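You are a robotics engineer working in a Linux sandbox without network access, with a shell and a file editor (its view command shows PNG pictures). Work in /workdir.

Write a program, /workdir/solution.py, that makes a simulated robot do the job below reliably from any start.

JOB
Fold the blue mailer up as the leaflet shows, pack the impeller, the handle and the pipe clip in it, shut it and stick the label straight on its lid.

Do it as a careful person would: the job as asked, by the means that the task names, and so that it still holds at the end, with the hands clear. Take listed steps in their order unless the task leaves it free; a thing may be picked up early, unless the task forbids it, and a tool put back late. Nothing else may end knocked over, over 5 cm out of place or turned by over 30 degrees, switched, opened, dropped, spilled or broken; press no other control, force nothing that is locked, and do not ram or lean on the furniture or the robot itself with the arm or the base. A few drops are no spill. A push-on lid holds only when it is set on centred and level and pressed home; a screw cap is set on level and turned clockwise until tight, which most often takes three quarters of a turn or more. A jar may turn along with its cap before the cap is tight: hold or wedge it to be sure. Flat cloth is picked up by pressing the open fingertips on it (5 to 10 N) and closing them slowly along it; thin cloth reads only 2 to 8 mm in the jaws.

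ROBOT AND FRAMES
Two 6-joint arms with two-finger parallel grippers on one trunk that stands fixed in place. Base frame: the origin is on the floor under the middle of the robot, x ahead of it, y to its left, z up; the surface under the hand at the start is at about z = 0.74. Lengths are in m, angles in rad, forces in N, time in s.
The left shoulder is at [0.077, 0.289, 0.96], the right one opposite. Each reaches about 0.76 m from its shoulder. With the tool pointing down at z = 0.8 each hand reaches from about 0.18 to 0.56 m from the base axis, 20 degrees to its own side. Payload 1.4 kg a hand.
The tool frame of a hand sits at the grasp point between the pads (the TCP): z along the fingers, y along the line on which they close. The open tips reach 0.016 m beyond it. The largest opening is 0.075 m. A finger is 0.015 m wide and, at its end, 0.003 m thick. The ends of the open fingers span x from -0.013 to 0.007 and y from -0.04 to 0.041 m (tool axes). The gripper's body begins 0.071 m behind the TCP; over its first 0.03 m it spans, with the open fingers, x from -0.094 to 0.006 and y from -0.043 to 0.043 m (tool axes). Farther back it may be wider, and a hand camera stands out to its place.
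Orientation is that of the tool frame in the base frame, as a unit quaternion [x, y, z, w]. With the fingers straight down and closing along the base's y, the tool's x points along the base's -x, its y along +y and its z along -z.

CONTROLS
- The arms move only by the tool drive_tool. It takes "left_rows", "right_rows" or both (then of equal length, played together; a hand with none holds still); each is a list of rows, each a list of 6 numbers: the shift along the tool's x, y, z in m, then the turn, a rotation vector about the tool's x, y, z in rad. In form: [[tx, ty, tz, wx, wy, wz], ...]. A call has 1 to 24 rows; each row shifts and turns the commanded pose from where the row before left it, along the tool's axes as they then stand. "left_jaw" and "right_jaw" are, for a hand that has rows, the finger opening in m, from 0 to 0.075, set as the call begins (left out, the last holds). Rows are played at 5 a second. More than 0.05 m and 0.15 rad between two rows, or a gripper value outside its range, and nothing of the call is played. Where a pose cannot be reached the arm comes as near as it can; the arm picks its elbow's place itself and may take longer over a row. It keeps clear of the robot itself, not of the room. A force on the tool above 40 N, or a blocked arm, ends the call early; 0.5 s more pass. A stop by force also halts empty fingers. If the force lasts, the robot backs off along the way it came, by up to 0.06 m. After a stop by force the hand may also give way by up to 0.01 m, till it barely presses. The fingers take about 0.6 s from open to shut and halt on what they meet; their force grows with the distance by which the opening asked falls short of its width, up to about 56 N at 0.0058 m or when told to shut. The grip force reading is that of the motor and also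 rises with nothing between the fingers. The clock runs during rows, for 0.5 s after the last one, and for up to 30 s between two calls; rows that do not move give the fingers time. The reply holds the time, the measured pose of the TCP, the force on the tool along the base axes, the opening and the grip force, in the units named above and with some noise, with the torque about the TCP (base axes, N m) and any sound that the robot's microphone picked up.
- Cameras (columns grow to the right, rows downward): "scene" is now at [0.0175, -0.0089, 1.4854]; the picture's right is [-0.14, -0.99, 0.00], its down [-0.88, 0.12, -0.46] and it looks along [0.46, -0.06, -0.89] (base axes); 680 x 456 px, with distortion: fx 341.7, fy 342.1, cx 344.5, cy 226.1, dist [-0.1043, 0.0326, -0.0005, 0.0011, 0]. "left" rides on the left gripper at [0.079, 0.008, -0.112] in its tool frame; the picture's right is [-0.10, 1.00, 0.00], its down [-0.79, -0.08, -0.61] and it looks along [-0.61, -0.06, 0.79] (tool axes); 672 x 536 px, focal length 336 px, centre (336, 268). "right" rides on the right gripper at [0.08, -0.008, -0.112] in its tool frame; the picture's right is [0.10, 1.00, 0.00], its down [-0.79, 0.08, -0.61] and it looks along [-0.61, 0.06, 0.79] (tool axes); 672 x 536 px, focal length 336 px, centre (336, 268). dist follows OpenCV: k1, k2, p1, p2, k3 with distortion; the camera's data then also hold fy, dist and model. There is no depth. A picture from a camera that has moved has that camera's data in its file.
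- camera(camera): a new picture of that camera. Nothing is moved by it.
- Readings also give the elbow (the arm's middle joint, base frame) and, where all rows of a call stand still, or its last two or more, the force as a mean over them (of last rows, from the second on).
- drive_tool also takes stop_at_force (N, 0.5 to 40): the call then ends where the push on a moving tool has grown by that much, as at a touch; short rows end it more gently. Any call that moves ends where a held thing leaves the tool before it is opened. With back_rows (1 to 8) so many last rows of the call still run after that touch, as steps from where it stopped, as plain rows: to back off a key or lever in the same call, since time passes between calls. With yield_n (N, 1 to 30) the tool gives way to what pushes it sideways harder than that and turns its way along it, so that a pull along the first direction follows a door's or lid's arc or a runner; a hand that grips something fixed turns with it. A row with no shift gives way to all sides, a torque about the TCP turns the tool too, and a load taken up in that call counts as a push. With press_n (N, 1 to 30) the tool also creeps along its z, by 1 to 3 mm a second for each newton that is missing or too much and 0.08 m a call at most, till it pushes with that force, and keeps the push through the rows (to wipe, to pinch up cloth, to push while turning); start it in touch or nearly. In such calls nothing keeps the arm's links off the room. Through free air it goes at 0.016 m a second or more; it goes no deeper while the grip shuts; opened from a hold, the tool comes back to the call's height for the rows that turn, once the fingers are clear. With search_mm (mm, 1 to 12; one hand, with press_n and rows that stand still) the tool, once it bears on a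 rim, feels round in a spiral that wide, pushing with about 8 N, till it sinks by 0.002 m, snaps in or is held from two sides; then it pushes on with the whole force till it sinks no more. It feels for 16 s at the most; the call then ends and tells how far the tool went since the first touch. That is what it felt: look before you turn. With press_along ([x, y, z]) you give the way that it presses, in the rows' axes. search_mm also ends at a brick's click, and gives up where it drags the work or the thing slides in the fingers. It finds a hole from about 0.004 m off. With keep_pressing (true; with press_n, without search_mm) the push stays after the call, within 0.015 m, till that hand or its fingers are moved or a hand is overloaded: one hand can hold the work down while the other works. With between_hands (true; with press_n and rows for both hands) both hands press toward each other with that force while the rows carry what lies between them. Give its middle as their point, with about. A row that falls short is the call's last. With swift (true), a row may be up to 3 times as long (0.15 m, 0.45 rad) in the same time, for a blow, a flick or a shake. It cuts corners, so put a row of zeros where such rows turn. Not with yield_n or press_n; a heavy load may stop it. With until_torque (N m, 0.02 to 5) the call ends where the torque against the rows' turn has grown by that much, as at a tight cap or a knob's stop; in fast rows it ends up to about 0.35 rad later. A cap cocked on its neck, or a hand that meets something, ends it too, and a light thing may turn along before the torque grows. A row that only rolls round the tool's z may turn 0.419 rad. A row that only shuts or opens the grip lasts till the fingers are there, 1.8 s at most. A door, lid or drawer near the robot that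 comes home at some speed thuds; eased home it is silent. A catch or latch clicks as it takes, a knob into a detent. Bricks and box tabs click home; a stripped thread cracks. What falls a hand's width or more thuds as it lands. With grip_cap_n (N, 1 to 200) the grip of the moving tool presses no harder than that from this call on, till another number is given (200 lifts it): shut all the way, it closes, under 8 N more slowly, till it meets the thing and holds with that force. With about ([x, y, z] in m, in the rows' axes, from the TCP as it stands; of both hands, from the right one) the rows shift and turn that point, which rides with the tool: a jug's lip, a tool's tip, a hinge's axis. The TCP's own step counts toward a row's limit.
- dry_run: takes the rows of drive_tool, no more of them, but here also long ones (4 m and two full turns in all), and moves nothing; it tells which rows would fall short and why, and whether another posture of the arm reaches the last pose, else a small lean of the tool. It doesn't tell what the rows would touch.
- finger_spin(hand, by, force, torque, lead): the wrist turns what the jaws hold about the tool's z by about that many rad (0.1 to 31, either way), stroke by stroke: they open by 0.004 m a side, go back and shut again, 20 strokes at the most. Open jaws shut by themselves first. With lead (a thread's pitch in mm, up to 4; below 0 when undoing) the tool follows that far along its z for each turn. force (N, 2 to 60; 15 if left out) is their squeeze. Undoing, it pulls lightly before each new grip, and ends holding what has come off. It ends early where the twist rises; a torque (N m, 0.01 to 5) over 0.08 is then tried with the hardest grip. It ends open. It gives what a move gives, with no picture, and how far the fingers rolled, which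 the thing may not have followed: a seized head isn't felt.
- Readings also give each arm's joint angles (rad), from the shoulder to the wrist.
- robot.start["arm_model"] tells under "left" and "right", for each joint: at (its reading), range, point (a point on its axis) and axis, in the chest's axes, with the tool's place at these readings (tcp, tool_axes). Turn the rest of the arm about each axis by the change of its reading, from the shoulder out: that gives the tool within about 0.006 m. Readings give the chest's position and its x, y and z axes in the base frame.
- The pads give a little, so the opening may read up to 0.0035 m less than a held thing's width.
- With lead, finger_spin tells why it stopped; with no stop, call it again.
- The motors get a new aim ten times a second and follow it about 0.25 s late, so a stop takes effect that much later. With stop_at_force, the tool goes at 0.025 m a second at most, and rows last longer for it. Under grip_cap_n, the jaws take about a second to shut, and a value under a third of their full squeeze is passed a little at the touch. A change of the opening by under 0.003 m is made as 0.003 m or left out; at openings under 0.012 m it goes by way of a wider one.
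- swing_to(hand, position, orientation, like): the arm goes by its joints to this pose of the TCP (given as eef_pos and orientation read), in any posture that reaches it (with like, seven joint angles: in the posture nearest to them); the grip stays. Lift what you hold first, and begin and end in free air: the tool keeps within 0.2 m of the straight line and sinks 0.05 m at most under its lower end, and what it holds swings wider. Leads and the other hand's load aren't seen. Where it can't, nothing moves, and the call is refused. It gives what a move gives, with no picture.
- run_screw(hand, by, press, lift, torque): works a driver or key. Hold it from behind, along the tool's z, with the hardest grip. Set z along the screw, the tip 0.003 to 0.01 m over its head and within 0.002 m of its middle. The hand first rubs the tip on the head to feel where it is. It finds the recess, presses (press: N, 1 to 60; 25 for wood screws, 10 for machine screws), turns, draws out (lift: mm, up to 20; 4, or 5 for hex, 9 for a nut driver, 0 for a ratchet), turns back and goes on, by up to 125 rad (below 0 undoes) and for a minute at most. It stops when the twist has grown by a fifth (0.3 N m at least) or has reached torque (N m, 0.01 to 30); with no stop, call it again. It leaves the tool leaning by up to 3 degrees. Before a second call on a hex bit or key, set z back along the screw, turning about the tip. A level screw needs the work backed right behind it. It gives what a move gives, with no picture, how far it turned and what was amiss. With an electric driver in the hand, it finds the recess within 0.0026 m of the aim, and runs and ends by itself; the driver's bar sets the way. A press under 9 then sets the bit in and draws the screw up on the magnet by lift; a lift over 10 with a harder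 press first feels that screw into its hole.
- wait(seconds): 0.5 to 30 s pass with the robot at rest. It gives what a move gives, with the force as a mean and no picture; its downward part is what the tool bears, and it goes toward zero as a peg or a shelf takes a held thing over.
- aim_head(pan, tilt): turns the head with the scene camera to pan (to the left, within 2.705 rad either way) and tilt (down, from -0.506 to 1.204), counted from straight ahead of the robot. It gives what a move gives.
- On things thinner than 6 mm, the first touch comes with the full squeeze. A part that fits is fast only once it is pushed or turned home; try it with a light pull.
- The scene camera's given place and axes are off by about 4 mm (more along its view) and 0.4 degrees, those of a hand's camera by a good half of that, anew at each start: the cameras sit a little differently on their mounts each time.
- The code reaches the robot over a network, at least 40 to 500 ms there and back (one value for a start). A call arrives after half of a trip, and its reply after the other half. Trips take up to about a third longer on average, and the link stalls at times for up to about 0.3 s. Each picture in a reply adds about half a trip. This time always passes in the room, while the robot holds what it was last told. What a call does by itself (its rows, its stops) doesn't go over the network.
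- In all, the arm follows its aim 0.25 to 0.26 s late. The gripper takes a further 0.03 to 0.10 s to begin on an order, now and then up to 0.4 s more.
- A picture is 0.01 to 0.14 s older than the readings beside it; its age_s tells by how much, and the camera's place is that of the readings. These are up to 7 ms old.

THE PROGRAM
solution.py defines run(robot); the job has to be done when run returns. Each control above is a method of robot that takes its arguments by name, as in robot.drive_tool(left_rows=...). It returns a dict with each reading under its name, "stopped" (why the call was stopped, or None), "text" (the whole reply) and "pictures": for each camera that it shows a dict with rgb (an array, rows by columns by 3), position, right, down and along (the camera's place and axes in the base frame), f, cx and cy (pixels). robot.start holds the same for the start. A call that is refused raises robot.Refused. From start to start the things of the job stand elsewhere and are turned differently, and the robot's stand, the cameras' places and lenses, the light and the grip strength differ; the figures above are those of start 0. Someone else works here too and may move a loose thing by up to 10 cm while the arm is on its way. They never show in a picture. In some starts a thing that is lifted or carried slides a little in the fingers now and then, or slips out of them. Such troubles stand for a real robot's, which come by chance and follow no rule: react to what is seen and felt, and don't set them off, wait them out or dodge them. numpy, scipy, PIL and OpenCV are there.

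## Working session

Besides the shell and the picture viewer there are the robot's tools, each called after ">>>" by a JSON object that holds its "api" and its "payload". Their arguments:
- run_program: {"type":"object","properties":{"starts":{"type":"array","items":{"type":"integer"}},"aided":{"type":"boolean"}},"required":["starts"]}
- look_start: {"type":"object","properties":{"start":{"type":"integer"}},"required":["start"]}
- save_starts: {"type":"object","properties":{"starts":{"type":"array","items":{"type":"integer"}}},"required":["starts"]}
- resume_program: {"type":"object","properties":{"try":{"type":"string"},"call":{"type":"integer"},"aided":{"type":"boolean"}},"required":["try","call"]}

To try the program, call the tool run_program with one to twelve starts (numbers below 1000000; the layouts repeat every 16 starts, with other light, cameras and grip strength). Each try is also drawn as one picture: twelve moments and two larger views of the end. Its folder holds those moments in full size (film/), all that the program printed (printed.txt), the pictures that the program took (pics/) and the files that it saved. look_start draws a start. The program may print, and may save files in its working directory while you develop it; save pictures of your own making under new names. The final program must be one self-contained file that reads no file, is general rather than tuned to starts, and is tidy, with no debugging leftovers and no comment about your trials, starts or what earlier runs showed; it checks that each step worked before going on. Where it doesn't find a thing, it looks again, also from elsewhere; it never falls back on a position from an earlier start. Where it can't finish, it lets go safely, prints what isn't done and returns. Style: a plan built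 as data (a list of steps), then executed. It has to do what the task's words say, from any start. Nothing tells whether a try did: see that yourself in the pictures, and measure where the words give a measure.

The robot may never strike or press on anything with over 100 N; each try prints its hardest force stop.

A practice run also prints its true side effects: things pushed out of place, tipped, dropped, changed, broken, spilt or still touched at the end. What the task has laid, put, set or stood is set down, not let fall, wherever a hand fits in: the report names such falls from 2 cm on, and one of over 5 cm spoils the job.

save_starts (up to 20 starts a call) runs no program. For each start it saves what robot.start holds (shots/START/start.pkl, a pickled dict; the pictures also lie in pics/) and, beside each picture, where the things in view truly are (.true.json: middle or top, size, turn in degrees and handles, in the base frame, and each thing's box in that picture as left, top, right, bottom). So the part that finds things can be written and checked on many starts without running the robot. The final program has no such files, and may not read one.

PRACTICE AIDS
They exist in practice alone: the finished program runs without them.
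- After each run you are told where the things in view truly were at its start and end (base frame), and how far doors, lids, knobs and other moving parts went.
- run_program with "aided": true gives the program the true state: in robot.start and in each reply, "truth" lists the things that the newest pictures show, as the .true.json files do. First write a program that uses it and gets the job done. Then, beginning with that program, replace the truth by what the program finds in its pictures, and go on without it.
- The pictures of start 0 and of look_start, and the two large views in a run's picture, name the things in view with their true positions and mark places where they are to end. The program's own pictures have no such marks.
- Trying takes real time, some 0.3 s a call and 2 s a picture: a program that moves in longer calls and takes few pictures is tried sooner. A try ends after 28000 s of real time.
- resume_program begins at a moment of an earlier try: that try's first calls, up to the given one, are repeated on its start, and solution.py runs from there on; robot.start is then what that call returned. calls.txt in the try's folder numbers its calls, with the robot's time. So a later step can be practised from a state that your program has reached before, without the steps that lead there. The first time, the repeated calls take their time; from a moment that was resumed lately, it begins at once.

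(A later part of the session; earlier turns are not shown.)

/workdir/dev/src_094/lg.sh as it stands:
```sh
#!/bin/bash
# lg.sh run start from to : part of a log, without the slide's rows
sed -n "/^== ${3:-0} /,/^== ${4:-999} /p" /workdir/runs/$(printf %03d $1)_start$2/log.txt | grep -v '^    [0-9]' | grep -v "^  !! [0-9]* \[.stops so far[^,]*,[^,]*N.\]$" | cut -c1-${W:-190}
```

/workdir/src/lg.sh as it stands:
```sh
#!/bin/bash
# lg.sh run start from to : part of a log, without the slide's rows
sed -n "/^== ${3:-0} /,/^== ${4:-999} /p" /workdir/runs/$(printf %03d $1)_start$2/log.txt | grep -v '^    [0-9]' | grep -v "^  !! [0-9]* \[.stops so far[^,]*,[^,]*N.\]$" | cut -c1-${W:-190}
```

>>> {"api": "run_program", "payload": {"starts": [137,139,140,141,143,146,147,148,149,150,151,160], "aided": true}}

```text
start 137: the program ran to its end; ended at 1740 s after 752 calls; force stops 0; side effects: none; picture: runs/109_start137/film.png
truly, at the start (base frame, m): blue mailer middle [0.331, 0.04, 0.741], turned -94.0 degrees; impeller middle [0.332, 0.407, 0.748], turned 144.0 degrees; blue mailer inside top [0.335, 0.039, 0.743], turned -94.0 degrees; handle middle [0.434, 0.305, 0.748], turned 166.0 degrees; pipe clip middle [0.331, 0.327, 0.748], turned -89.0 degrees; label middle [0.4, -0.236, 0.815], turned -110.0 degrees; blue mailer right front ear middle [0.234, -0.064, 0.741], turned to -0.0 degrees (shut 90.0, open 0.0); blue mailer left inner wall middle [0.345, 0.236, 0.741], turned to 0.0 degrees (shut 90.0, open 0.0); blue mailer left wall top middle [0.343, 0.199, 0.741], turned to 0.0 degrees (shut 90.0, open 0.0); blue mailer front wall middle [0.241, 0.046, 0.741], turned to 0.0 degrees (shut 90.0, open 0.0); blue mailer right outer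 wall middle [0.322, -0.083, 0.741], turned to -0.0 degrees (shut 90.0, open 0.0); blue mailer left outer wall middle [0.34, 0.162, 0.741], turned to -0.0 degrees (shut 90.0, open 0.0); blue mailer right wall top middle [0.319, -0.12, 0.741], turned to 0.0 degrees (shut 90.0, open 0.0); blue mailer left front ear middle [0.25, 0.156, 0.741], turned to -0.0 degrees (shut 90.0, open 0.0); blue mailer right inner wall middle [0.317, -0.156, 0.741], turned to 0.0 degrees (shut 90.0, open 0.0); blue mailer right back ear middle [0.412, -0.077, 0.741], turned to 0.0 degrees (shut 90.0, open 0.0)
truly, at the end (base frame, m): label middle [0.383, 0.095, 0.81], turned -64.0 degrees; blue mailer left wall top middle [0.333, 0.19, 0.809], turned to 92.0 degrees (shut 90.0, open 0.0); blue mailer left outer wall middle [0.332, 0.193, 0.776], turned to 89.6 degrees (shut 90.0, open 0.0); blue mailer left lid wing middle [0.339, 0.183, 0.783], turned to 91.5 degrees (shut 90.0, open 0.0); label feeder middle [0.435, -0.249, 0.777], turned -110.0 degrees; blue mailer left inner wall middle [0.335, 0.186, 0.776], turned to 87.4 degrees (shut 90.0, open 0.0); blue mailer lid middle [0.372, 0.114, 0.808], turned to 90.6 degrees (shut 90.0, open 0.0); blue mailer back wall middle [0.422, 0.139, 0.776], turned to 90.9 degrees (shut 90.0, open 0.0); blue mailer tuck flap middle [0.324, 0.09, 0.776], turned to 89.0 degrees (shut 90.0, open 0.0); blue mailer front wall middle [0.321, 0.088, 0.775], turned to 89.4 degrees (shut 90.0, open 0.0)
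truly, parts that move: blue mailer right front ear turns from 90 (shut) to 0 (open) degrees: -0 at the start, -0 to 150 on the way, 89.5 at the end; blue mailer left inner wall turns from 90 (shut) to 0 (open) degrees: 0 at the start, 0 to 110.5 on the way, 87.4 at the end; blue mailer left wall top turns from 90 (shut) to 0 (open) degrees: 0 at the start, -0.1 to 99.5 on the way, 92 at the end; blue mailer front wall turns from 90 (shut) to 0 (open) degrees: 0 at the start, 0 to 95.9 on the way, 89.4 at the end; blue mailer right outer wall turns from 90 (shut) to 0 (open) degrees: -0 at the start, -0 to 90.4 on the way, 89.6 at the end; blue mailer left outer wall turns from 90 (shut) to 0 (open) degrees: -0 at the start, -0 to 90.4 on the way, 89.6 at the end; blue mailer right wall top turns from 90 (shut) to 0 (open) degrees: 0 at the start, -0.1 to 99.5 on the way, 90.7 at the end; blue mailer left front ear turns from 90 (shut) to 0 (open) degrees: -0 at the start, -0 to 143.7 on the way, 89.5 at the end
END 56 752

start 139: the program ran to its end; ended at 1966 s after 887 calls; force stops 0; side effects: none; picture: runs/109_start139/film.png
truly, at the start (base frame, m): blue mailer middle [0.256, 0.042, 0.741], turned -98.0 degrees; impeller middle [0.341, 0.363, 0.748], turned -130.0 degrees; blue mailer inside top [0.26, 0.042, 0.743], turned -98.0 degrees; handle middle [0.527, 0.298, 0.748], turned 97.0 degrees; pipe clip middle [0.423, 0.427, 0.748], turned 170.0 degrees; label middle [0.232, -0.3, 0.815], turned -119.0 degrees; label feeder middle [0.264, -0.319, 0.777], turned -119.0 degrees; blue mailer right lid wing middle [0.419, -0.084, 0.741], turned to 0.0 degrees (shut 90.0, open 0.0); blue mailer right inner wall middle [0.228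, -0.152, 0.741], turned to 0.0 degrees (shut 90.0, open 0.0); blue mailer right back ear middle [0.329, -0.079, 0.741], turned to 0.0 degrees (shut 90.0, open 0.0); blue mailer right wall top middle [0.234, -0.116, 0.741], turned to 0.0 degrees (shut 90.0, open 0.0); blue mailer right outer wall middle [0.239, -0.079, 0.741], turned to -0.0 degrees (shut 90.0, open 0.0); blue mailer lid middle [0.434, 0.017, 0.741], turned to -0.0 degrees (shut 90.0, open 0.0); blue mailer tuck flap middle [0.518, 0.006, 0.741], turned to -0.0 degrees (shut 90.0, open 0.0); blue mailer back wall middle [0.346, 0.03, 0.741], turned to -0.0 degrees (shut 90.0, open 0.0); blue mailer left inner wall middle [0.283, 0.237, 0.741], turned to 0.0 degrees (shut 90.0, open 0.0)
truly, at the end (base frame, m): label middle [0.393, 0.014, 0.809], turned -61.0 degrees; label feeder middle [0.264, -0.319, 0.777], turned -119.0 degrees; blue mailer left wall top middle [0.341, 0.106, 0.81], turned to 89.4 degrees (shut 90.0, open 0.0); blue mailer left outer wall middle [0.34, 0.108, 0.776], turned to 89.6 degrees (shut 90.0, open 0.0); blue mailer left lid wing middle [0.347, 0.099, 0.782], turned to 91.7 degrees (shut 90.0, open 0.0)
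truly, parts that move: blue mailer right lid wing turns from 90 (shut) to 0 (open) degrees: 0 at the start, 0 to 157.4 on the way, 93 at the end; blue mailer right inner wall turns from 90 (shut) to 0 (open) degrees: 0 at the start, 0 to 107.2 on the way, 88.5 at the end; blue mailer right back ear turns from 90 (shut) to 0 (open) degrees: 0 at the start, -16.4 to 151.7 on the way, 90 at the end; blue mailer right wall top turns from 90 (shut) to 0 (open) degrees: 0 at the start, -0.1 to 99.8 on the way, 90.9 at the end; blue mailer right outer wall turns from 90 (shut) to 0 (open) degrees: -0 at the start, -0 to 90.4 on the way, 89.6 at the end; blue mailer lid turns from 90 (shut) to 0 (open) degrees: -0 at the start, -3.3 to 91.5 on the way, 91.1 at the end; blue mailer tuck flap turns from 90 (shut) to 0 (open) degrees: -0 at the start, -0 to 134.2 on the way, 88.5 at the end; blue mailer back wall turns from 90 (shut) to 0 (open) degrees: -0 at the start, -0 to 143.8 on the way, 91 at the end
END 56 887

start 140: the program ran to its end; ended at 1576 s after 805 calls; force stops 0; side effects: none; picture: runs/109_start140/film.png
truly, at the start (base frame, m): blue mailer middle [0.272, 0.047, 0.741], turned -117.0 degrees; impeller middle [0.475, 0.272, 0.748], turned 91.0 degrees; blue mailer inside top [0.276, 0.045, 0.743], turned -117.0 degrees; handle middle [0.223, 0.278, 0.748], turned -165.0 degrees; pipe clip middle [0.334, 0.328, 0.748], turned -176.0 degrees; label middle [0.42, -0.373, 0.815], turned -98.0 degrees; blue mailer right outer wall middle [0.217, -0.062, 0.741], turned to -0.0 degrees (shut 90.0, open 0.0); blue mailer right back ear middle [0.302, -0.091, 0.741], turned to 0.0 degrees (shut 90.0, open 0.0); blue mailer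 right wall top middle [0.2, -0.096, 0.741], turned to 0.0 degrees (shut 90.0, open 0.0); blue mailer back wall middle [0.353, 0.006, 0.741], turned to -0.0 degrees (shut 90.0, open 0.0); blue mailer left inner wall middle [0.361, 0.223, 0.741], turned to 0.0 degrees (shut 90.0, open 0.0); blue mailer left front ear middle [0.242, 0.186, 0.741], turned to -0.0 degrees (shut 90.0, open 0.0); blue mailer left wall top middle [0.344, 0.19, 0.741], turned to 0.0 degrees (shut 90.0, open 0.0); blue mailer right inner wall middle [0.184, -0.128, 0.741], turned to 0.0 degrees (shut 90.0, open 0.0); blue mailer front wall middle [0.192, 0.088, 0.741], turned to 0.0 degrees (shut 90.0, open 0.0); blue mailer left outer wall middle [0.328, 0.157, 0.741], turned to -0.0 degrees (shut 90.0, open 0.0)
truly, at the end (base frame, m): label middle [0.374, -0.004, 0.809], turned -65.0 degrees; label feeder middle [0.456, -0.379, 0.777], turned -97.0 degrees; blue mailer left wall top middle [0.333, 0.085, 0.809], turned to 92.4 degrees (shut 90.0, open 0.0); blue mailer left outer wall middle [0.332, 0.088, 0.776], turned to 89.6 degrees (shut 90.0, open 0.0); blue mailer left lid wing middle [0.338, 0.077, 0.783], turned to 91.3 degrees (shut 90.0, open 0.0)
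truly, parts that move: blue mailer right outer wall turns from 90 (shut) to 0 (open) degrees: -0 at the start, -0 to 90.4 on the way, 89.6 at the end; blue mailer right back ear turns from 90 (shut) to 0 (open) degrees: 0 at the start, -30.5 to 152.8 on the way, 90 at the end; blue mailer right wall top turns from 90 (shut) to 0 (open) degrees: 0 at the start, -0.1 to 99.7 on the way, 90.4 at the end; blue mailer back wall turns from 90 (shut) to 0 (open) degrees: -0 at the start, -0 to 148.8 on the way, 90.9 at the end; blue mailer left inner wall turns from 90 (shut) to 0 (open) degrees: 0 at the start, 0 to 110.3 on the way, 87 at the end; blue mailer left front ear turns from 90 (shut) to 0 (open) degrees: -0 at the start, -0 to 147.4 on the way, 89.5 at the end; blue mailer left wall top turns from 90 (shut) to 0 (open) degrees: 0 at the start, -0.1 to 97 on the way, 92.4 at the end; blue mailer right inner wall turns from 90 (shut) to 0 (open) degrees: 0 at the start, 0 to 110.4 on the way, 89 at the end
END 56 805

start 141: the program ran to its end; ended at 1685 s after 836 calls; force stops 0; side effects: none; picture: runs/109_start141/film.png
truly, at the start (base frame, m): blue mailer middle [0.436, -0.102, 0.741], turned -61.0 degrees; impeller middle [0.325, 0.299, 0.748], turned 6.0 degrees; blue mailer inside top [0.44, -0.1, 0.743], turned -61.0 degrees; handle middle [0.377, 0.19, 0.748], turned 14.0 degrees; pipe clip middle [0.589, 0.167, 0.748], turned -139.0 degrees; label middle [0.536, -0.405, 0.815], turned -83.0 degrees; blue mailer left inner wall middle [0.341, 0.07, 0.741], turned to 0.0 degrees (shut 90.0, open 0.0); blue mailer left wall top middle [0.358, 0.038, 0.741], turned to 0.0 degrees (shut 90.0, open 0.0); blue mailer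 left outer wall middle [0.377, 0.005, 0.741], turned to -0.0 degrees (shut 90.0, open 0.0); blue mailer left back ear middle [0.461, 0.038, 0.741], turned to 0.0 degrees (shut 90.0, open 0.0); blue mailer left lid wing middle [0.543, 0.075, 0.741], turned to 0.0 degrees (shut 90.0, open 0.0); blue mailer left front ear middle [0.305, -0.049, 0.741], turned to -0.0 degrees (shut 90.0, open 0.0); label feeder middle [0.573, -0.4, 0.777], turned -83.0 degrees; blue mailer back wall middle [0.515, -0.058, 0.741], turned to -0.0 degrees (shut 90.0, open 0.0); blue mailer right front ear middle [0.412, -0.241, 0.741], turned to -0.0 degrees (shut 90.0, open 0.0); blue mailer lid middle [0.593, -0.014, 0.741], turned to -0.0 degrees (shut 90.0, open 0.0)
truly, at the end (base frame, m): label middle [0.395, -0.009, 0.81], turned -63.0 degrees; label feeder middle [0.573, -0.4, 0.777], turned -83.0 degrees; blue mailer left wall top middle [0.346, 0.086, 0.809], turned to 92.0 degrees (shut 90.0, open 0.0); blue mailer left outer wall middle [0.344, 0.089, 0.776], turned to 89.6 degrees (shut 90.0, open 0.0); blue mailer left lid wing middle [0.351, 0.078, 0.783], turned to 92.9 degrees (shut 90.0, open 0.0); blue mailer left inner wall middle [0.347, 0.083, 0.776], turned to 87.4 degrees (shut 90.0, open 0.0)
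truly, parts that move: blue mailer left inner wall turns from 90 (shut) to 0 (open) degrees: 0 at the start, 0 to 106.4 on the way, 87.4 at the end; blue mailer left wall top turns from 90 (shut) to 0 (open) degrees: 0 at the start, -0.1 to 99.8 on the way, 92 at the end; blue mailer left outer wall turns from 90 (shut) to 0 (open) degrees: -0 at the start, -0.1 to 90.4 on the way, 89.6 at the end; blue mailer left back ear turns from 90 (shut) to 0 (open) degrees: 0 at the start, -27.8 to 144.9 on the way, 89.9 at the end; blue mailer left lid wing turns from 90 (shut) to 0 (open) degrees: 0 at the start, 0 to 157.3 on the way, 92.9 at the end; blue mailer left front ear turns from 90 (shut) to 0 (open) degrees: -0 at the start, -0 to 145.8 on the way, 89.5 at the end; blue mailer back wall turns from 90 (shut) to 0 (open) degrees: -0 at the start, -0 to 148.3 on the way, 90.9 at the end; blue mailer right front ear turns from 90 (shut) to 0 (open) degrees: -0 at the start, -0 to 146.3 on the way, 89.5 at the end
END 56 836

start 143: the program ran to its end; ended at 2210 s after 1042 calls; force stops 0; side effects: none; picture: runs/109_start143/film.png
truly, at the start (base frame, m): blue mailer middle [0.582, -0.053, 0.741], turned 98.0 degrees; impeller middle [0.429, 0.315, 0.748], turned 42.0 degrees; blue mailer inside top [0.578, -0.053, 0.743], turned 98.0 degrees; handle middle [0.537, 0.282, 0.748], turned -20.0 degrees; pipe clip middle [0.353, 0.228, 0.748], turned -85.0 degrees; label middle [0.389, -0.295, 0.815], turned -82.0 degrees; blue mailer tuck flap middle [0.32, -0.091, 0.741], turned to -0.0 degrees (shut 90.0, open 0.0); blue mailer lid middle [0.404, -0.079, 0.741], turned to -0.0 degrees (shut 90.0, open 0.0); blue mailer left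 lid wing middle [0.419, -0.18, 0.741], turned to 0.0 degrees (shut 90.0, open 0.0); blue mailer right lid wing middle [0.389, 0.022, 0.741], turned to 0.0 degrees (shut 90.0, open 0.0); blue mailer back wall middle [0.492, -0.066, 0.741], turned to -0.0 degrees (shut 90.0, open 0.0); label feeder middle [0.426, -0.289, 0.777], turned -82.0 degrees; blue mailer left back ear middle [0.509, -0.175, 0.741], turned to 0.0 degrees (shut 90.0, open 0.0); blue mailer right back ear middle [0.477, 0.043, 0.741], turned to 0.0 degrees (shut 90.0, open 0.0); blue mailer left outer wall middle [0.599, -0.174, 0.741], turned to -0.0 degrees (shut 90.0, open 0.0); blue mailer right outer wall middle [0.564, 0.068, 0.741], turned to -0.0 degrees (shut 90.0, open 0.0)
truly, at the end (base frame, m): blue mailer middle [0.4, 0.054, 0.743], turned -90.0 degrees; impeller middle [0.389, 0.03, 0.752], turned -34.0 degrees; blue mailer inside top [0.404, 0.054, 0.745], turned -90.0 degrees; handle middle [0.435, 0.069, 0.754], turned -91.0 degrees; pipe clip middle [0.396, 0.09, 0.753], turned 92.0 degrees; label middle [0.389, -0.295, 0.815], turned -82.0 degrees; label feeder middle [0.426, -0.289, 0.777], turned -82.0 degrees; blue mailer left wall top middle [0.399, 0.139, 0.812], turned to 90.3 degrees (shut 90.0, open 0.0); blue mailer left lid wing middle [0.506, 0.155, 0.858], turned to 6.8 degrees (shut 90.0, open 0.0); blue mailer left front ear middle [0.368, 0.139, 0.776], turned to 89.5 degrees (shut 90.0, open 0.0); blue mailer left outer wall middle [0.4, 0.142, 0.778], turned to 89.6 degrees (shut 90.0, open 0.0); blue mailer left inner wall middle [0.4, 0.135, 0.778], turned to 89.1 degrees (shut 90.0, open 0.0); blue mailer left back ear middle [0.48, 0.161, 0.771], turned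 to -23.7 degrees (shut 90.0, open 0.0)
truly, parts that move: blue mailer tuck flap turns from 90 (shut) to 0 (open) degrees: -0 at the start, -0 to 0.7 on the way, 0.5 at the end; blue mailer lid turns from 90 (shut) to 0 (open) degrees: -0 at the start, -2.1 to 8.1 on the way, -0.8 at the end; blue mailer left lid wing turns from 90 (shut) to 0 (open) degrees: 0 at the start, 0 to 21.3 on the way, 6.8 at the end; blue mailer right lid wing turns from 90 (shut) to 0 (open) degrees: 0 at the start, 0 to 0.1 on the way, 0.1 at the end; blue mailer back wall turns from 90 (shut) to 0 (open) degrees: -0 at the start, -0 to 157.4 on the way, 64.3 at the end; blue mailer left back ear turns from 90 (shut) to 0 (open) degrees: 0 at the start, -62.1 to 0 on the way, -23.7 at the end; blue mailer right back ear turns from 90 (shut) to 0 (open) degrees: 0 at the start, -62.1 to 0.1 on the way, -20.1 at the end; blue mailer left outer wall turns from 90 (shut) to 0 (open) degrees: -0 at the start, -0.5 to 90.4 on the way, 89.6 at the end
EXC 12 @396 the front wall doesn't stay up ['raise_front']
EXC 16 @615 the left front ear springs back to -3 degrees ['fold_ear']
EXC 43 @961 the right hand can't reach [0.547, -0.138, 0.993] ['fold_tuck', 'move', 'commands']
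EXC 43 @987 the right hand can't reach [0.543, -0.151, 0.989] ['fold_tuck', 'move', 'commands']
EXC 43 @1013 the right hand can't reach [0.543, -0.151, 0.984] ['fold_tuck', 'move', 'commands']
EXC 43 @1037 the right hand can't reach [0.543, -0.149, 0.982] ['fold_tuck', 'move', 'commands']
END 43 1042

start 146: the program ran to its end; ended at 1731 s after 874 calls; force stops 0; side effects: none; picture: runs/109_start146/film.png
truly, at the start (base frame, m): blue mailer middle [0.491, -0.005, 0.741], turned -152.0 degrees; impeller middle [0.389, 0.212, 0.748], turned 159.0 degrees; blue mailer inside top [0.493, -0.008, 0.743], turned -152.0 degrees; handle middle [0.272, 0.103, 0.748], turned 155.0 degrees; pipe clip middle [0.468, 0.339, 0.748], turned -101.0 degrees; label middle [0.272, -0.371, 0.815], turned -97.0 degrees; label feeder middle [0.31, -0.376, 0.777], turned -97.0 degrees; blue mailer right front ear middle [0.352, 0.022, 0.741], turned to -0.0 degrees (shut 90.0, open 0.0); blue mailer front wall middle [0.449, 0.075, 0.741], turned to 0.0 degrees (shut 90.0, open 0.0); blue mailer right outer wall middle [0.383, -0.062, 0.741], turned to -0.0 degrees (shut 90.0, open 0.0); blue mailer right wall top middle [0.35, -0.08, 0.741], turned to 0.0 degrees (shut 90.0, open 0.0); blue mailer left front ear middle [0.547, 0.126, 0.741], turned to -0.0 degrees (shut 90.0, open 0.0); blue mailer right inner wall middle [0.318, -0.097, 0.741], turned to 0.0 degrees (shut 90.0, open 0.0); blue mailer right lid wing middle [0.486, -0.211, 0.741], turned to 0.0 degrees (shut 90.0, open 0.0); blue mailer right back ear middle [0.436, -0.135, 0.741], turned to 0.0 degrees (shut 90.0, open 0.0); blue mailer left outer wall middle [0.6, 0.053, 0.741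], turned to -0.0 degrees (shut 90.0, open 0.0)
truly, at the end (base frame, m): label middle [0.377, 0.003, 0.81], turned -62.0 degrees; label feeder middle [0.31, -0.376, 0.777], turned -97.0 degrees; blue mailer left wall top middle [0.327, 0.097, 0.809], turned to 93.1 degrees (shut 90.0, open 0.0); blue mailer left outer wall middle [0.325, 0.1, 0.776], turned to 89.6 degrees (shut 90.0, open 0.0); blue mailer left lid wing middle [0.332, 0.089, 0.783], turned to 93.1 degrees (shut 90.0, open 0.0); blue mailer left inner wall middle [0.329, 0.094, 0.776], turned to 86.3 degrees (shut 90.0, open 0.0)
truly, parts that move: blue mailer right front ear turns from 90 (shut) to 0 (open) degrees: -0 at the start, -0 to 141.4 on the way, 89.5 at the end; blue mailer front wall turns from 90 (shut) to 0 (open) degrees: 0 at the start, 0 to 96.8 on the way, 89.4 at the end; blue mailer right outer wall turns from 90 (shut) to 0 (open) degrees: -0 at the start, -0 to 90.4 on the way, 89.6 at the end; blue mailer right wall top turns from 90 (shut) to 0 (open) degrees: 0 at the start, -0.1 to 99.5 on the way, 89.6 at the end; blue mailer left front ear turns from 90 (shut) to 0 (open) degrees: -0 at the start, -0 to 142.7 on the way, 89.5 at the end; blue mailer right inner wall turns from 90 (shut) to 0 (open) degrees: 0 at the start, 0 to 107.7 on the way, 89.8 at the end; blue mailer right lid wing turns from 90 (shut) to 0 (open) degrees: 0 at the start, 0 to 156.1 on the way, 92.5 at the end; blue mailer right back ear turns from 90 (shut) to 0 (open) degrees: 0 at the start, -26.1 to 158.2 on the way, 90 at the end
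END 56 874

start 147: the program ran to its end; ended at 1845 s after 805 calls; force stops 0; side effects: none; picture: runs/109_start147/film.png
truly, at the start (base frame, m): blue mailer middle [0.396, -0.176, 0.741], turned -97.0 degrees; impeller middle [0.326, 0.134, 0.748], turned 138.0 degrees; blue mailer inside top [0.399, -0.176, 0.743], turned -97.0 degrees; handle middle [0.576, 0.087, 0.748], turned 37.0 degrees; pipe clip middle [0.463, 0.238, 0.748], turned 154.0 degrees; label middle [0.588, -0.528, 0.815], turned -54.0 degrees; blue mailer front wall middle [0.306, -0.164, 0.741], turned to 0.0 degrees (shut 90.0, open 0.0); blue mailer right front ear middle [0.293, -0.274, 0.741], turned to -0.0 degrees (shut 90.0, open 0.0); blue mailer right outer wall middle [0.38, -0.297, 0.741], turned to -0.0 degrees (shut 90.0, open 0.0); blue mailer right wall top middle [0.375, -0.334, 0.741], turned to 0.0 degrees (shut 90.0, open 0.0); blue mailer back wall middle [0.485, -0.187, 0.741], turned to -0.0 degrees (shut 90.0, open 0.0); blue mailer right inner wall middle [0.371, -0.371, 0.741], turned to 0.0 degrees (shut 90.0, open 0.0); blue mailer right back ear middle [0.47, -0.296, 0.741], turned to 0.0 degrees (shut 90.0, open 0.0); blue mailer left front ear middle [0.321, -0.055, 0.741], turned to -0.0 degrees (shut 90.0, open 0.0); blue mailer left outer wall middle [0.411, -0.054, 0.741], turned to -0.0 degrees (shut 90.0, open 0.0); blue mailer left back ear middle [0.498, -0.078, 0.741], turned to 0.0 degrees (shut 90.0, open 0.0)
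truly, at the end (base frame, m): label middle [0.409, 0.011, 0.809], turned -62.0 degrees; blue mailer left wall top middle [0.355, 0.101, 0.81], turned to 85.1 degrees (shut 90.0, open 0.0); blue mailer left outer wall middle [0.353, 0.104, 0.776], turned to 89.6 degrees (shut 90.0, open 0.0); label feeder middle [0.618, -0.506, 0.777], turned -54.0 degrees; blue mailer left lid wing middle [0.36, 0.094, 0.782], turned to 90.8 degrees (shut 90.0, open 0.0); blue mailer left inner wall middle [0.356, 0.098, 0.777], turned to 94.2 degrees (shut 90.0, open 0.0)
truly, parts that move: blue mailer front wall turns from 90 (shut) to 0 (open) degrees: 0 at the start, 0 to 96.2 on the way, 89.4 at the end; blue mailer right front ear turns from 90 (shut) to 0 (open) degrees: -0 at the start, -0 to 144.6 on the way, 89.5 at the end; blue mailer right outer wall turns from 90 (shut) to 0 (open) degrees: -0 at the start, -0 to 90.4 on the way, 89.6 at the end; blue mailer right wall top turns from 90 (shut) to 0 (open) degrees: 0 at the start, -0.1 to 99.8 on the way, 90.8 at the end; blue mailer back wall turns from 90 (shut) to 0 (open) degrees: -0 at the start, -0 to 148.2 on the way, 90.9 at the end; blue mailer right inner wall turns from 90 (shut) to 0 (open) degrees: 0 at the start, 0 to 104.8 on the way, 88.6 at the end; blue mailer right back ear turns from 90 (shut) to 0 (open) degrees: 0 at the start, -27.8 to 152.7 on the way, 90 at the end; blue mailer left front ear turns from 90 (shut) to 0 (open) degrees: -0 at the start, -0 to 144 on the way, 89.5 at the end
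END 56 805

start 148: the program ran to its end; ended at 2278 s after 995 calls; force stops 0; side effects: none; picture: runs/109_start148/film.png
truly, at the start (base frame, m): blue mailer middle [0.387, -0.105, 0.741], turned -117.0 degrees; impeller middle [0.372, 0.144, 0.748], turned -23.0 degrees; blue mailer inside top [0.39, -0.107, 0.743], turned -117.0 degrees; handle middle [0.475, 0.181, 0.748], turned 29.0 degrees; pipe clip middle [0.334, 0.232, 0.748], turned 53.0 degrees; label middle [0.343, -0.389, 0.815], turned -93.0 degrees; blue mailer front wall middle [0.306, -0.064, 0.741], turned to 0.0 degrees (shut 90.0, open 0.0); blue mailer right front ear middle [0.257, -0.163, 0.741], turned to -0.0 degrees (shut 90.0, open 0.0); blue mailer right outer wall middle [0.331, -0.214, 0.741], turned to -0.0 degrees (shut 90.0, open 0.0); blue mailer right wall top middle [0.314, -0.248, 0.741], turned to 0.0 degrees (shut 90.0, open 0.0); blue mailer right inner wall middle [0.298, -0.281, 0.741], turned to 0.0 degrees (shut 90.0, open 0.0); blue mailer right back ear middle [0.416, -0.244, 0.741], turned to 0.0 degrees (shut 90.0, open 0.0); blue mailer back wall middle [0.468, -0.146, 0.741], turned to -0.0 degrees (shut 90.0, open 0.0); blue mailer left front ear middle [0.357, 0.033, 0.741], turned to -0.0 degrees (shut 90.0, open 0.0); blue mailer left outer wall middle [0.442, 0.004, 0.741], turned to -0.0 degrees (shut 90.0, open 0.0); blue mailer left back ear middle [0.516, -0.047, 0.741], turned to 0.0 degrees (shut 90.0, open 0.0)
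truly, at the end (base frame, m): label middle [0.39, 0.006, 0.81], turned -64.0 degrees; label feeder middle [0.381, -0.391, 0.777], turned -93.0 degrees; blue mailer left wall top middle [0.342, 0.098, 0.81], turned to 75.6 degrees (shut 90.0, open 0.0); blue mailer left outer wall middle [0.34, 0.101, 0.776], turned to 89.8 degrees (shut 90.0, open 0.0); blue mailer left lid wing middle [0.347, 0.09, 0.783], turned to 92.4 degrees (shut 90.0, open 0.0)
truly, parts that move: blue mailer front wall turns from 90 (shut) to 0 (open) degrees: 0 at the start, 0 to 96.8 on the way, 89.4 at the end; blue mailer right front ear turns from 90 (shut) to 0 (open) degrees: -0 at the start, -0 to 139.9 on the way, 89.5 at the end; blue mailer right outer wall turns from 90 (shut) to 0 (open) degrees: -0 at the start, -0 to 90.4 on the way, 89.6 at the end; blue mailer right wall top turns from 90 (shut) to 0 (open) degrees: 0 at the start, -0.1 to 99.7 on the way, 90.5 at the end; blue mailer right inner wall turns from 90 (shut) to 0 (open) degrees: 0 at the start, 0 to 110.1 on the way, 88.9 at the end; blue mailer right back ear turns from 90 (shut) to 0 (open) degrees: 0 at the start, -42.9 to 154.6 on the way, 90 at the end; blue mailer back wall turns from 90 (shut) to 0 (open) degrees: -0 at the start, -0 to 151.8 on the way, 90.9 at the end; blue mailer left front ear turns from 90 (shut) to 0 (open) degrees: -0 at the start, -0 to 143.6 on the way, 89.5 at the end
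EXC 21 @385 the left inner wall doesn't go down ['wipe_wall']
EXC 22 @496 the tabs of the left wall didn't click ['lock_wall']
END 56 995

start 149: the program ran to its end; ended at 1982 s after 843 calls; force stops 0; side effects: none; picture: runs/109_start149/film.png
truly, at the start (base frame, m): blue mailer middle [0.327, -0.083, 0.741], turned -104.0 degrees; impeller middle [0.507, 0.085, 0.748], turned 26.0 degrees; blue mailer inside top [0.331, -0.084, 0.743], turned -104.0 degrees; handle middle [0.43, 0.287, 0.748], turned 113.0 degrees; pipe clip middle [0.514, 0.286, 0.748], turned 140.0 degrees; label middle [0.462, -0.372, 0.815], turned -58.0 degrees; blue mailer left inner wall middle [0.375, 0.107, 0.741], turned to 0.0 degrees (shut 90.0, open 0.0); blue mailer left wall top middle [0.366, 0.072, 0.741], turned to 0.0 degrees (shut 90.0, open 0.0); blue mailer left front ear middle [0.267, 0.045, 0.741], turned to -0.0 degrees (shut 90.0, open 0.0); blue mailer left outer wall middle [0.357, 0.036, 0.741], turned to -0.0 degrees (shut 90.0, open 0.0); blue mailer right outer wall middle [0.297, -0.202, 0.741], turned to -0.0 degrees (shut 90.0, open 0.0); blue mailer left back ear middle [0.44, 0.002, 0.741], turned to 0.0 degrees (shut 90.0, open 0.0); blue mailer right front ear middle [0.213, -0.168, 0.741], turned to -0.0 degrees (shut 90.0, open 0.0); blue mailer right wall top middle [0.288, -0.238, 0.741], turned to 0.0 degrees (shut 90.0, open 0.0); blue mailer right back ear middle [0.386, -0.212, 0.741], turned to 0.0 degrees (shut 90.0, open 0.0); blue mailer front wall middle [0.239, -0.061, 0.741], turned to 0.0 degrees (shut 90.0, open 0.0)
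truly, at the end (base frame, m): label middle [0.394, -0.001, 0.809], turned -64.0 degrees; label feeder middle [0.494, -0.352, 0.777], turned -58.0 degrees; blue mailer left wall top middle [0.348, 0.093, 0.809], turned to 91.4 degrees (shut 90.0, open 0.0); blue mailer left outer wall middle [0.346, 0.096, 0.776], turned to 89.6 degrees (shut 90.0, open 0.0); blue mailer left lid wing middle [0.353, 0.085, 0.782], turned to 94.1 degrees (shut 90.0, open 0.0)
truly, parts that move: blue mailer left inner wall turns from 90 (shut) to 0 (open) degrees: 0 at the start, 0 to 109.2 on the way, 87.9 at the end; blue mailer left wall top turns from 90 (shut) to 0 (open) degrees: 0 at the start, -0.1 to 99.6 on the way, 91.4 at the end; blue mailer left front ear turns from 90 (shut) to 0 (open) degrees: -0 at the start, -0 to 145.4 on the way, 89.5 at the end; blue mailer left outer wall turns from 90 (shut) to 0 (open) degrees: -0 at the start, -0.7 to 90.4 on the way, 89.6 at the end; blue mailer right outer wall turns from 90 (shut) to 0 (open) degrees: -0 at the start, -0 to 90.4 on the way, 89.6 at the end; blue mailer left back ear turns from 90 (shut) to 0 (open) degrees: 0 at the start, -25 to 149.4 on the way, 89.5 at the end; blue mailer right front ear turns from 90 (shut) to 0 (open) degrees: -0 at the start, -0 to 145.7 on the way, 89.5 at the end; blue mailer right wall top turns from 90 (shut) to 0 (open) degrees: 0 at the start, -0.1 to 99.7 on the way, 91.5 at the end
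END 56 843

start 150: the program ran to its end; ended at 1869 s after 854 calls; force stops 0; side effects: none; picture: runs/109_start150/film.png
truly, at the start (base frame, m): blue mailer middle [0.298, -0.04, 0.741], turned -103.0 degrees; impeller middle [0.482, 0.077, 0.748], turned -128.0 degrees; blue mailer inside top [0.302, -0.041, 0.743], turned -103.0 degrees; handle middle [0.444, 0.295, 0.748], turned 140.0 degrees; pipe clip middle [0.552, 0.167, 0.748], turned 65.0 degrees; label middle [0.382, -0.415, 0.815], turned -125.0 degrees; blue mailer right outer wall middle [0.27, -0.16, 0.741], turned to -0.0 degrees (shut 90.0, open 0.0); blue mailer right back ear middle [0.36, -0.167, 0.741], turned to 0.0 degrees (shut 90.0, open 0.0); blue mailer right wall top middle [0.262, -0.196, 0.741], turned to 0.0 degrees (shut 90.0, open 0.0); blue mailer right inner wall middle [0.254, -0.232, 0.741], turned to 0.0 degrees (shut 90.0, open 0.0); blue mailer back wall middle [0.386, -0.061, 0.741], turned to -0.0 degrees (shut 90.0, open 0.0); blue mailer right front ear middle [0.186, -0.128, 0.741], turned to -0.0 degrees (shut 90.0, open 0.0); blue mailer front wall middle [0.21, -0.02, 0.741], turned to 0.0 degrees (shut 90.0, open 0.0); blue mailer right lid wing middle [0.45, -0.18, 0.741], turned to 0.0 degrees (shut 90.0, open 0.0); blue mailer lid middle [0.473, -0.08, 0.741], turned to -0.0 degrees (shut 90.0, open 0.0); blue mailer left back ear middle [0.409, 0.047, 0.741], turned to 0.0 degrees (shut 90.0, open 0.0)
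truly, at the end (base frame, m): label middle [0.381, 0.003, 0.81], turned -65.0 degrees; label feeder middle [0.413, -0.437, 0.777], turned -125.0 degrees; blue mailer left wall top middle [0.338, 0.099, 0.81], turned to 78.5 degrees (shut 90.0, open 0.0); blue mailer left outer wall middle [0.337, 0.102, 0.776], turned to 89.7 degrees (shut 90.0, open 0.0); blue mailer left lid wing middle [0.343, 0.091, 0.783], turned to 92.3 degrees (shut 90.0, open 0.0)
truly, parts that move: blue mailer right outer wall turns from 90 (shut) to 0 (open) degrees: -0 at the start, -0 to 90.4 on the way, 89.6 at the end; blue mailer right back ear turns from 90 (shut) to 0 (open) degrees: 0 at the start, -32.3 to 149.3 on the way, 89.5 at the end; blue mailer right wall top turns from 90 (shut) to 0 (open) degrees: 0 at the start, -0.1 to 99.9 on the way, 90.7 at the end; blue mailer right inner wall turns from 90 (shut) to 0 (open) degrees: 0 at the start, 0 to 109.1 on the way, 88.7 at the end; blue mailer back wall turns from 90 (shut) to 0 (open) degrees: -0 at the start, -0 to 149.2 on the way, 90.9 at the end; blue mailer right front ear turns from 90 (shut) to 0 (open) degrees: -0 at the start, -0 to 145.1 on the way, 89.5 at the end; blue mailer front wall turns from 90 (shut) to 0 (open) degrees: 0 at the start, 0 to 98.3 on the way, 89.4 at the end; blue mailer right lid wing turns from 90 (shut) to 0 (open) degrees: 0 at the start, 0 to 160.2 on the way, 93.5 at the end
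EXC 52 @691 the lid doesn't stay shut ['shut_lid']
END 56 854

start 151: the program ran to its end; ended at 1733 s after 799 calls; force stops 0; side effects: none; picture: runs/109_start151/film.png
truly, at the start (base frame, m): blue mailer middle [0.322, -0.021, 0.741], turned -147.0 degrees; impeller middle [0.215, 0.322, 0.748], turned -173.0 degrees; blue mailer inside top [0.324, -0.025, 0.743], turned -147.0 degrees; handle middle [0.4, 0.29, 0.748], turned 112.0 degrees; pipe clip middle [0.52, 0.246, 0.748], turned 114.0 degrees; label middle [0.475, -0.358, 0.815], turned -67.0 degrees; blue mailer back wall middle [0.371, -0.098, 0.741], turned to -0.0 degrees (shut 90.0, open 0.0); blue mailer left front ear middle [0.366, 0.113, 0.741], turned to -0.0 degrees (shut 90.0, open 0.0); blue mailer right back ear middle [0.277, -0.156, 0.741], turned to 0.0 degrees (shut 90.0, open 0.0); blue mailer right outer wall middle [0.219, -0.088, 0.741], turned to -0.0 degrees (shut 90.0, open 0.0); blue mailer front wall middle [0.273, 0.054, 0.741], turned to 0.0 degrees (shut 90.0, open 0.0); blue mailer lid middle [0.419, -0.172, 0.741], turned to -0.0 degrees (shut 90.0, open 0.0); blue mailer left back ear middle [0.462, -0.037, 0.741], turned to 0.0 degrees (shut 90.0, open 0.0); blue mailer right wall top middle [0.187, -0.108, 0.741], turned to -0.0 degrees (shut 90.0, open 0.0); blue mailer left outer wall middle [0.425, 0.045, 0.741], turned to -0.0 degrees (shut 90.0, open 0.0); blue mailer right lid wing middle [0.333, -0.228, 0.741], turned to 0.0 degrees (shut 90.0, open 0.0)
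truly, at the end (base frame, m): label middle [0.382, 0.009, 0.809], turned -63.0 degrees; label feeder middle [0.51, -0.344, 0.777], turned -67.0 degrees; blue mailer left wall top middle [0.337, 0.103, 0.809], turned to 91.9 degrees (shut 90.0, open 0.0); blue mailer left outer wall middle [0.336, 0.106, 0.776], turned to 89.6 degrees (shut 90.0, open 0.0); blue mailer left lid wing middle [0.342, 0.096, 0.783], turned to 89.7 degrees (shut 90.0, open 0.0)
truly, parts that move: blue mailer back wall turns from 90 (shut) to 0 (open) degrees: -0 at the start, -0 to 149.4 on the way, 90.9 at the end; blue mailer left front ear turns from 90 (shut) to 0 (open) degrees: -0 at the start, -0 to 143.3 on the way, 89.5 at the end; blue mailer right back ear turns from 90 (shut) to 0 (open) degrees: 0 at the start, -33.1 to 157.9 on the way, 90 at the end; blue mailer right outer wall turns from 90 (shut) to 0 (open) degrees: -0 at the start, -0 to 90.4 on the way, 89.6 at the end; blue mailer front wall turns from 90 (shut) to 0 (open) degrees: 0 at the start, 0 to 90.8 on the way, 89.4 at the end; blue mailer lid turns from 90 (shut) to 0 (open) degrees: -0 at the start, -3.3 to 91.5 on the way, 90.9 at the end; blue mailer left back ear turns from 90 (shut) to 0 (open) degrees: 0 at the start, -33.1 to 141.4 on the way, 89.6 at the end; blue mailer right wall top turns from 90 (shut) to 0 (open) degrees: -0 at the start, -0.1 to 99.5 on the way, 90.8 at the end
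END 56 799

start 160: the program ran to its end; ended at 1922 s after 785 calls; force stops 0; side effects: none; picture: runs/109_start160/film.png
truly, at the start (base frame, m): blue mailer middle [0.395, -0.12, 0.741], turned -68.0 degrees; impeller middle [0.401, 0.254, 0.748], turned -122.0 degrees; blue mailer inside top [0.399, -0.118, 0.743], turned -68.0 degrees; handle middle [0.273, 0.15, 0.748], turned -152.0 degrees; pipe clip middle [0.431, 0.106, 0.748], turned 1.0 degrees; label middle [0.517, -0.489, 0.815], turned -67.0 degrees; blue mailer front wall middle [0.312, -0.154, 0.741], turned to 0.0 degrees (shut 90.0, open 0.0); blue mailer right front ear middle [0.354, -0.256, 0.741], turned to -0.0 degrees (shut 90.0, open 0.0); blue mailer right outer wall middle [0.441, -0.233, 0.741], turned to -0.0 degrees (shut 90.0, open 0.0); blue mailer left inner wall middle [0.321, 0.062, 0.741], turned to 0.0 degrees (shut 90.0, open 0.0); blue mailer right wall top middle [0.455, -0.268, 0.741], turned to 0.0 degrees (shut 90.0, open 0.0); blue mailer left wall top middle [0.335, 0.028, 0.741], turned to 0.0 degrees (shut 90.0, open 0.0); blue mailer left front ear middle [0.271, -0.052, 0.741], turned to -0.0 degrees (shut 90.0, open 0.0); blue mailer right inner wall middle [0.469, -0.302, 0.741], turned to 0.0 degrees (shut 90.0, open 0.0); blue mailer left outer wall middle [0.349, -0.006, 0.741], turned to -0.0 degrees (shut 90.0, open 0.0); blue mailer back wall middle [0.479, -0.086, 0.741], turned to -0.0 degrees (shut 90.0, open 0.0)
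truly, at the end (base frame, m): label middle [0.4, 0.003, 0.81], turned -64.0 degrees; label feeder middle [0.551, -0.474, 0.777], turned -67.0 degrees; blue mailer left wall top middle [0.35, 0.097, 0.81], turned to 90.4 degrees (shut 90.0, open 0.0); blue mailer left outer wall middle [0.348, 0.1, 0.776], turned to 89.6 degrees (shut 90.0, open 0.0); blue mailer left lid wing middle [0.355, 0.089, 0.783], turned to 91.5 degrees (shut 90.0, open 0.0)
truly, parts that move: blue mailer front wall turns from 90 (shut) to 0 (open) degrees: 0 at the start, 0 to 94.3 on the way, 89.4 at the end; blue mailer right front ear turns from 90 (shut) to 0 (open) degrees: -0 at the start, -0 to 142.8 on the way, 89.5 at the end; blue mailer right outer wall turns from 90 (shut) to 0 (open) degrees: -0 at the start, -0 to 90.4 on the way, 89.6 at the end; blue mailer left inner wall turns from 90 (shut) to 0 (open) degrees: 0 at the start, 0 to 111.9 on the way, 89 at the end; blue mailer right wall top turns from 90 (shut) to 0 (open) degrees: 0 at the start, -0.1 to 99.8 on the way, 89.7 at the end; blue mailer left wall top turns from 90 (shut) to 0 (open) degrees: 0 at the start, -0.1 to 91.7 on the way, 90.4 at the end; blue mailer left front ear turns from 90 (shut) to 0 (open) degrees: -0 at the start, -0 to 141.3 on the way, 89.5 at the end; blue mailer right inner wall turns from 90 (shut) to 0 (open) degrees: 0 at the start, 0 to 107.7 on the way, 89.7 at the end
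END 56 785
```

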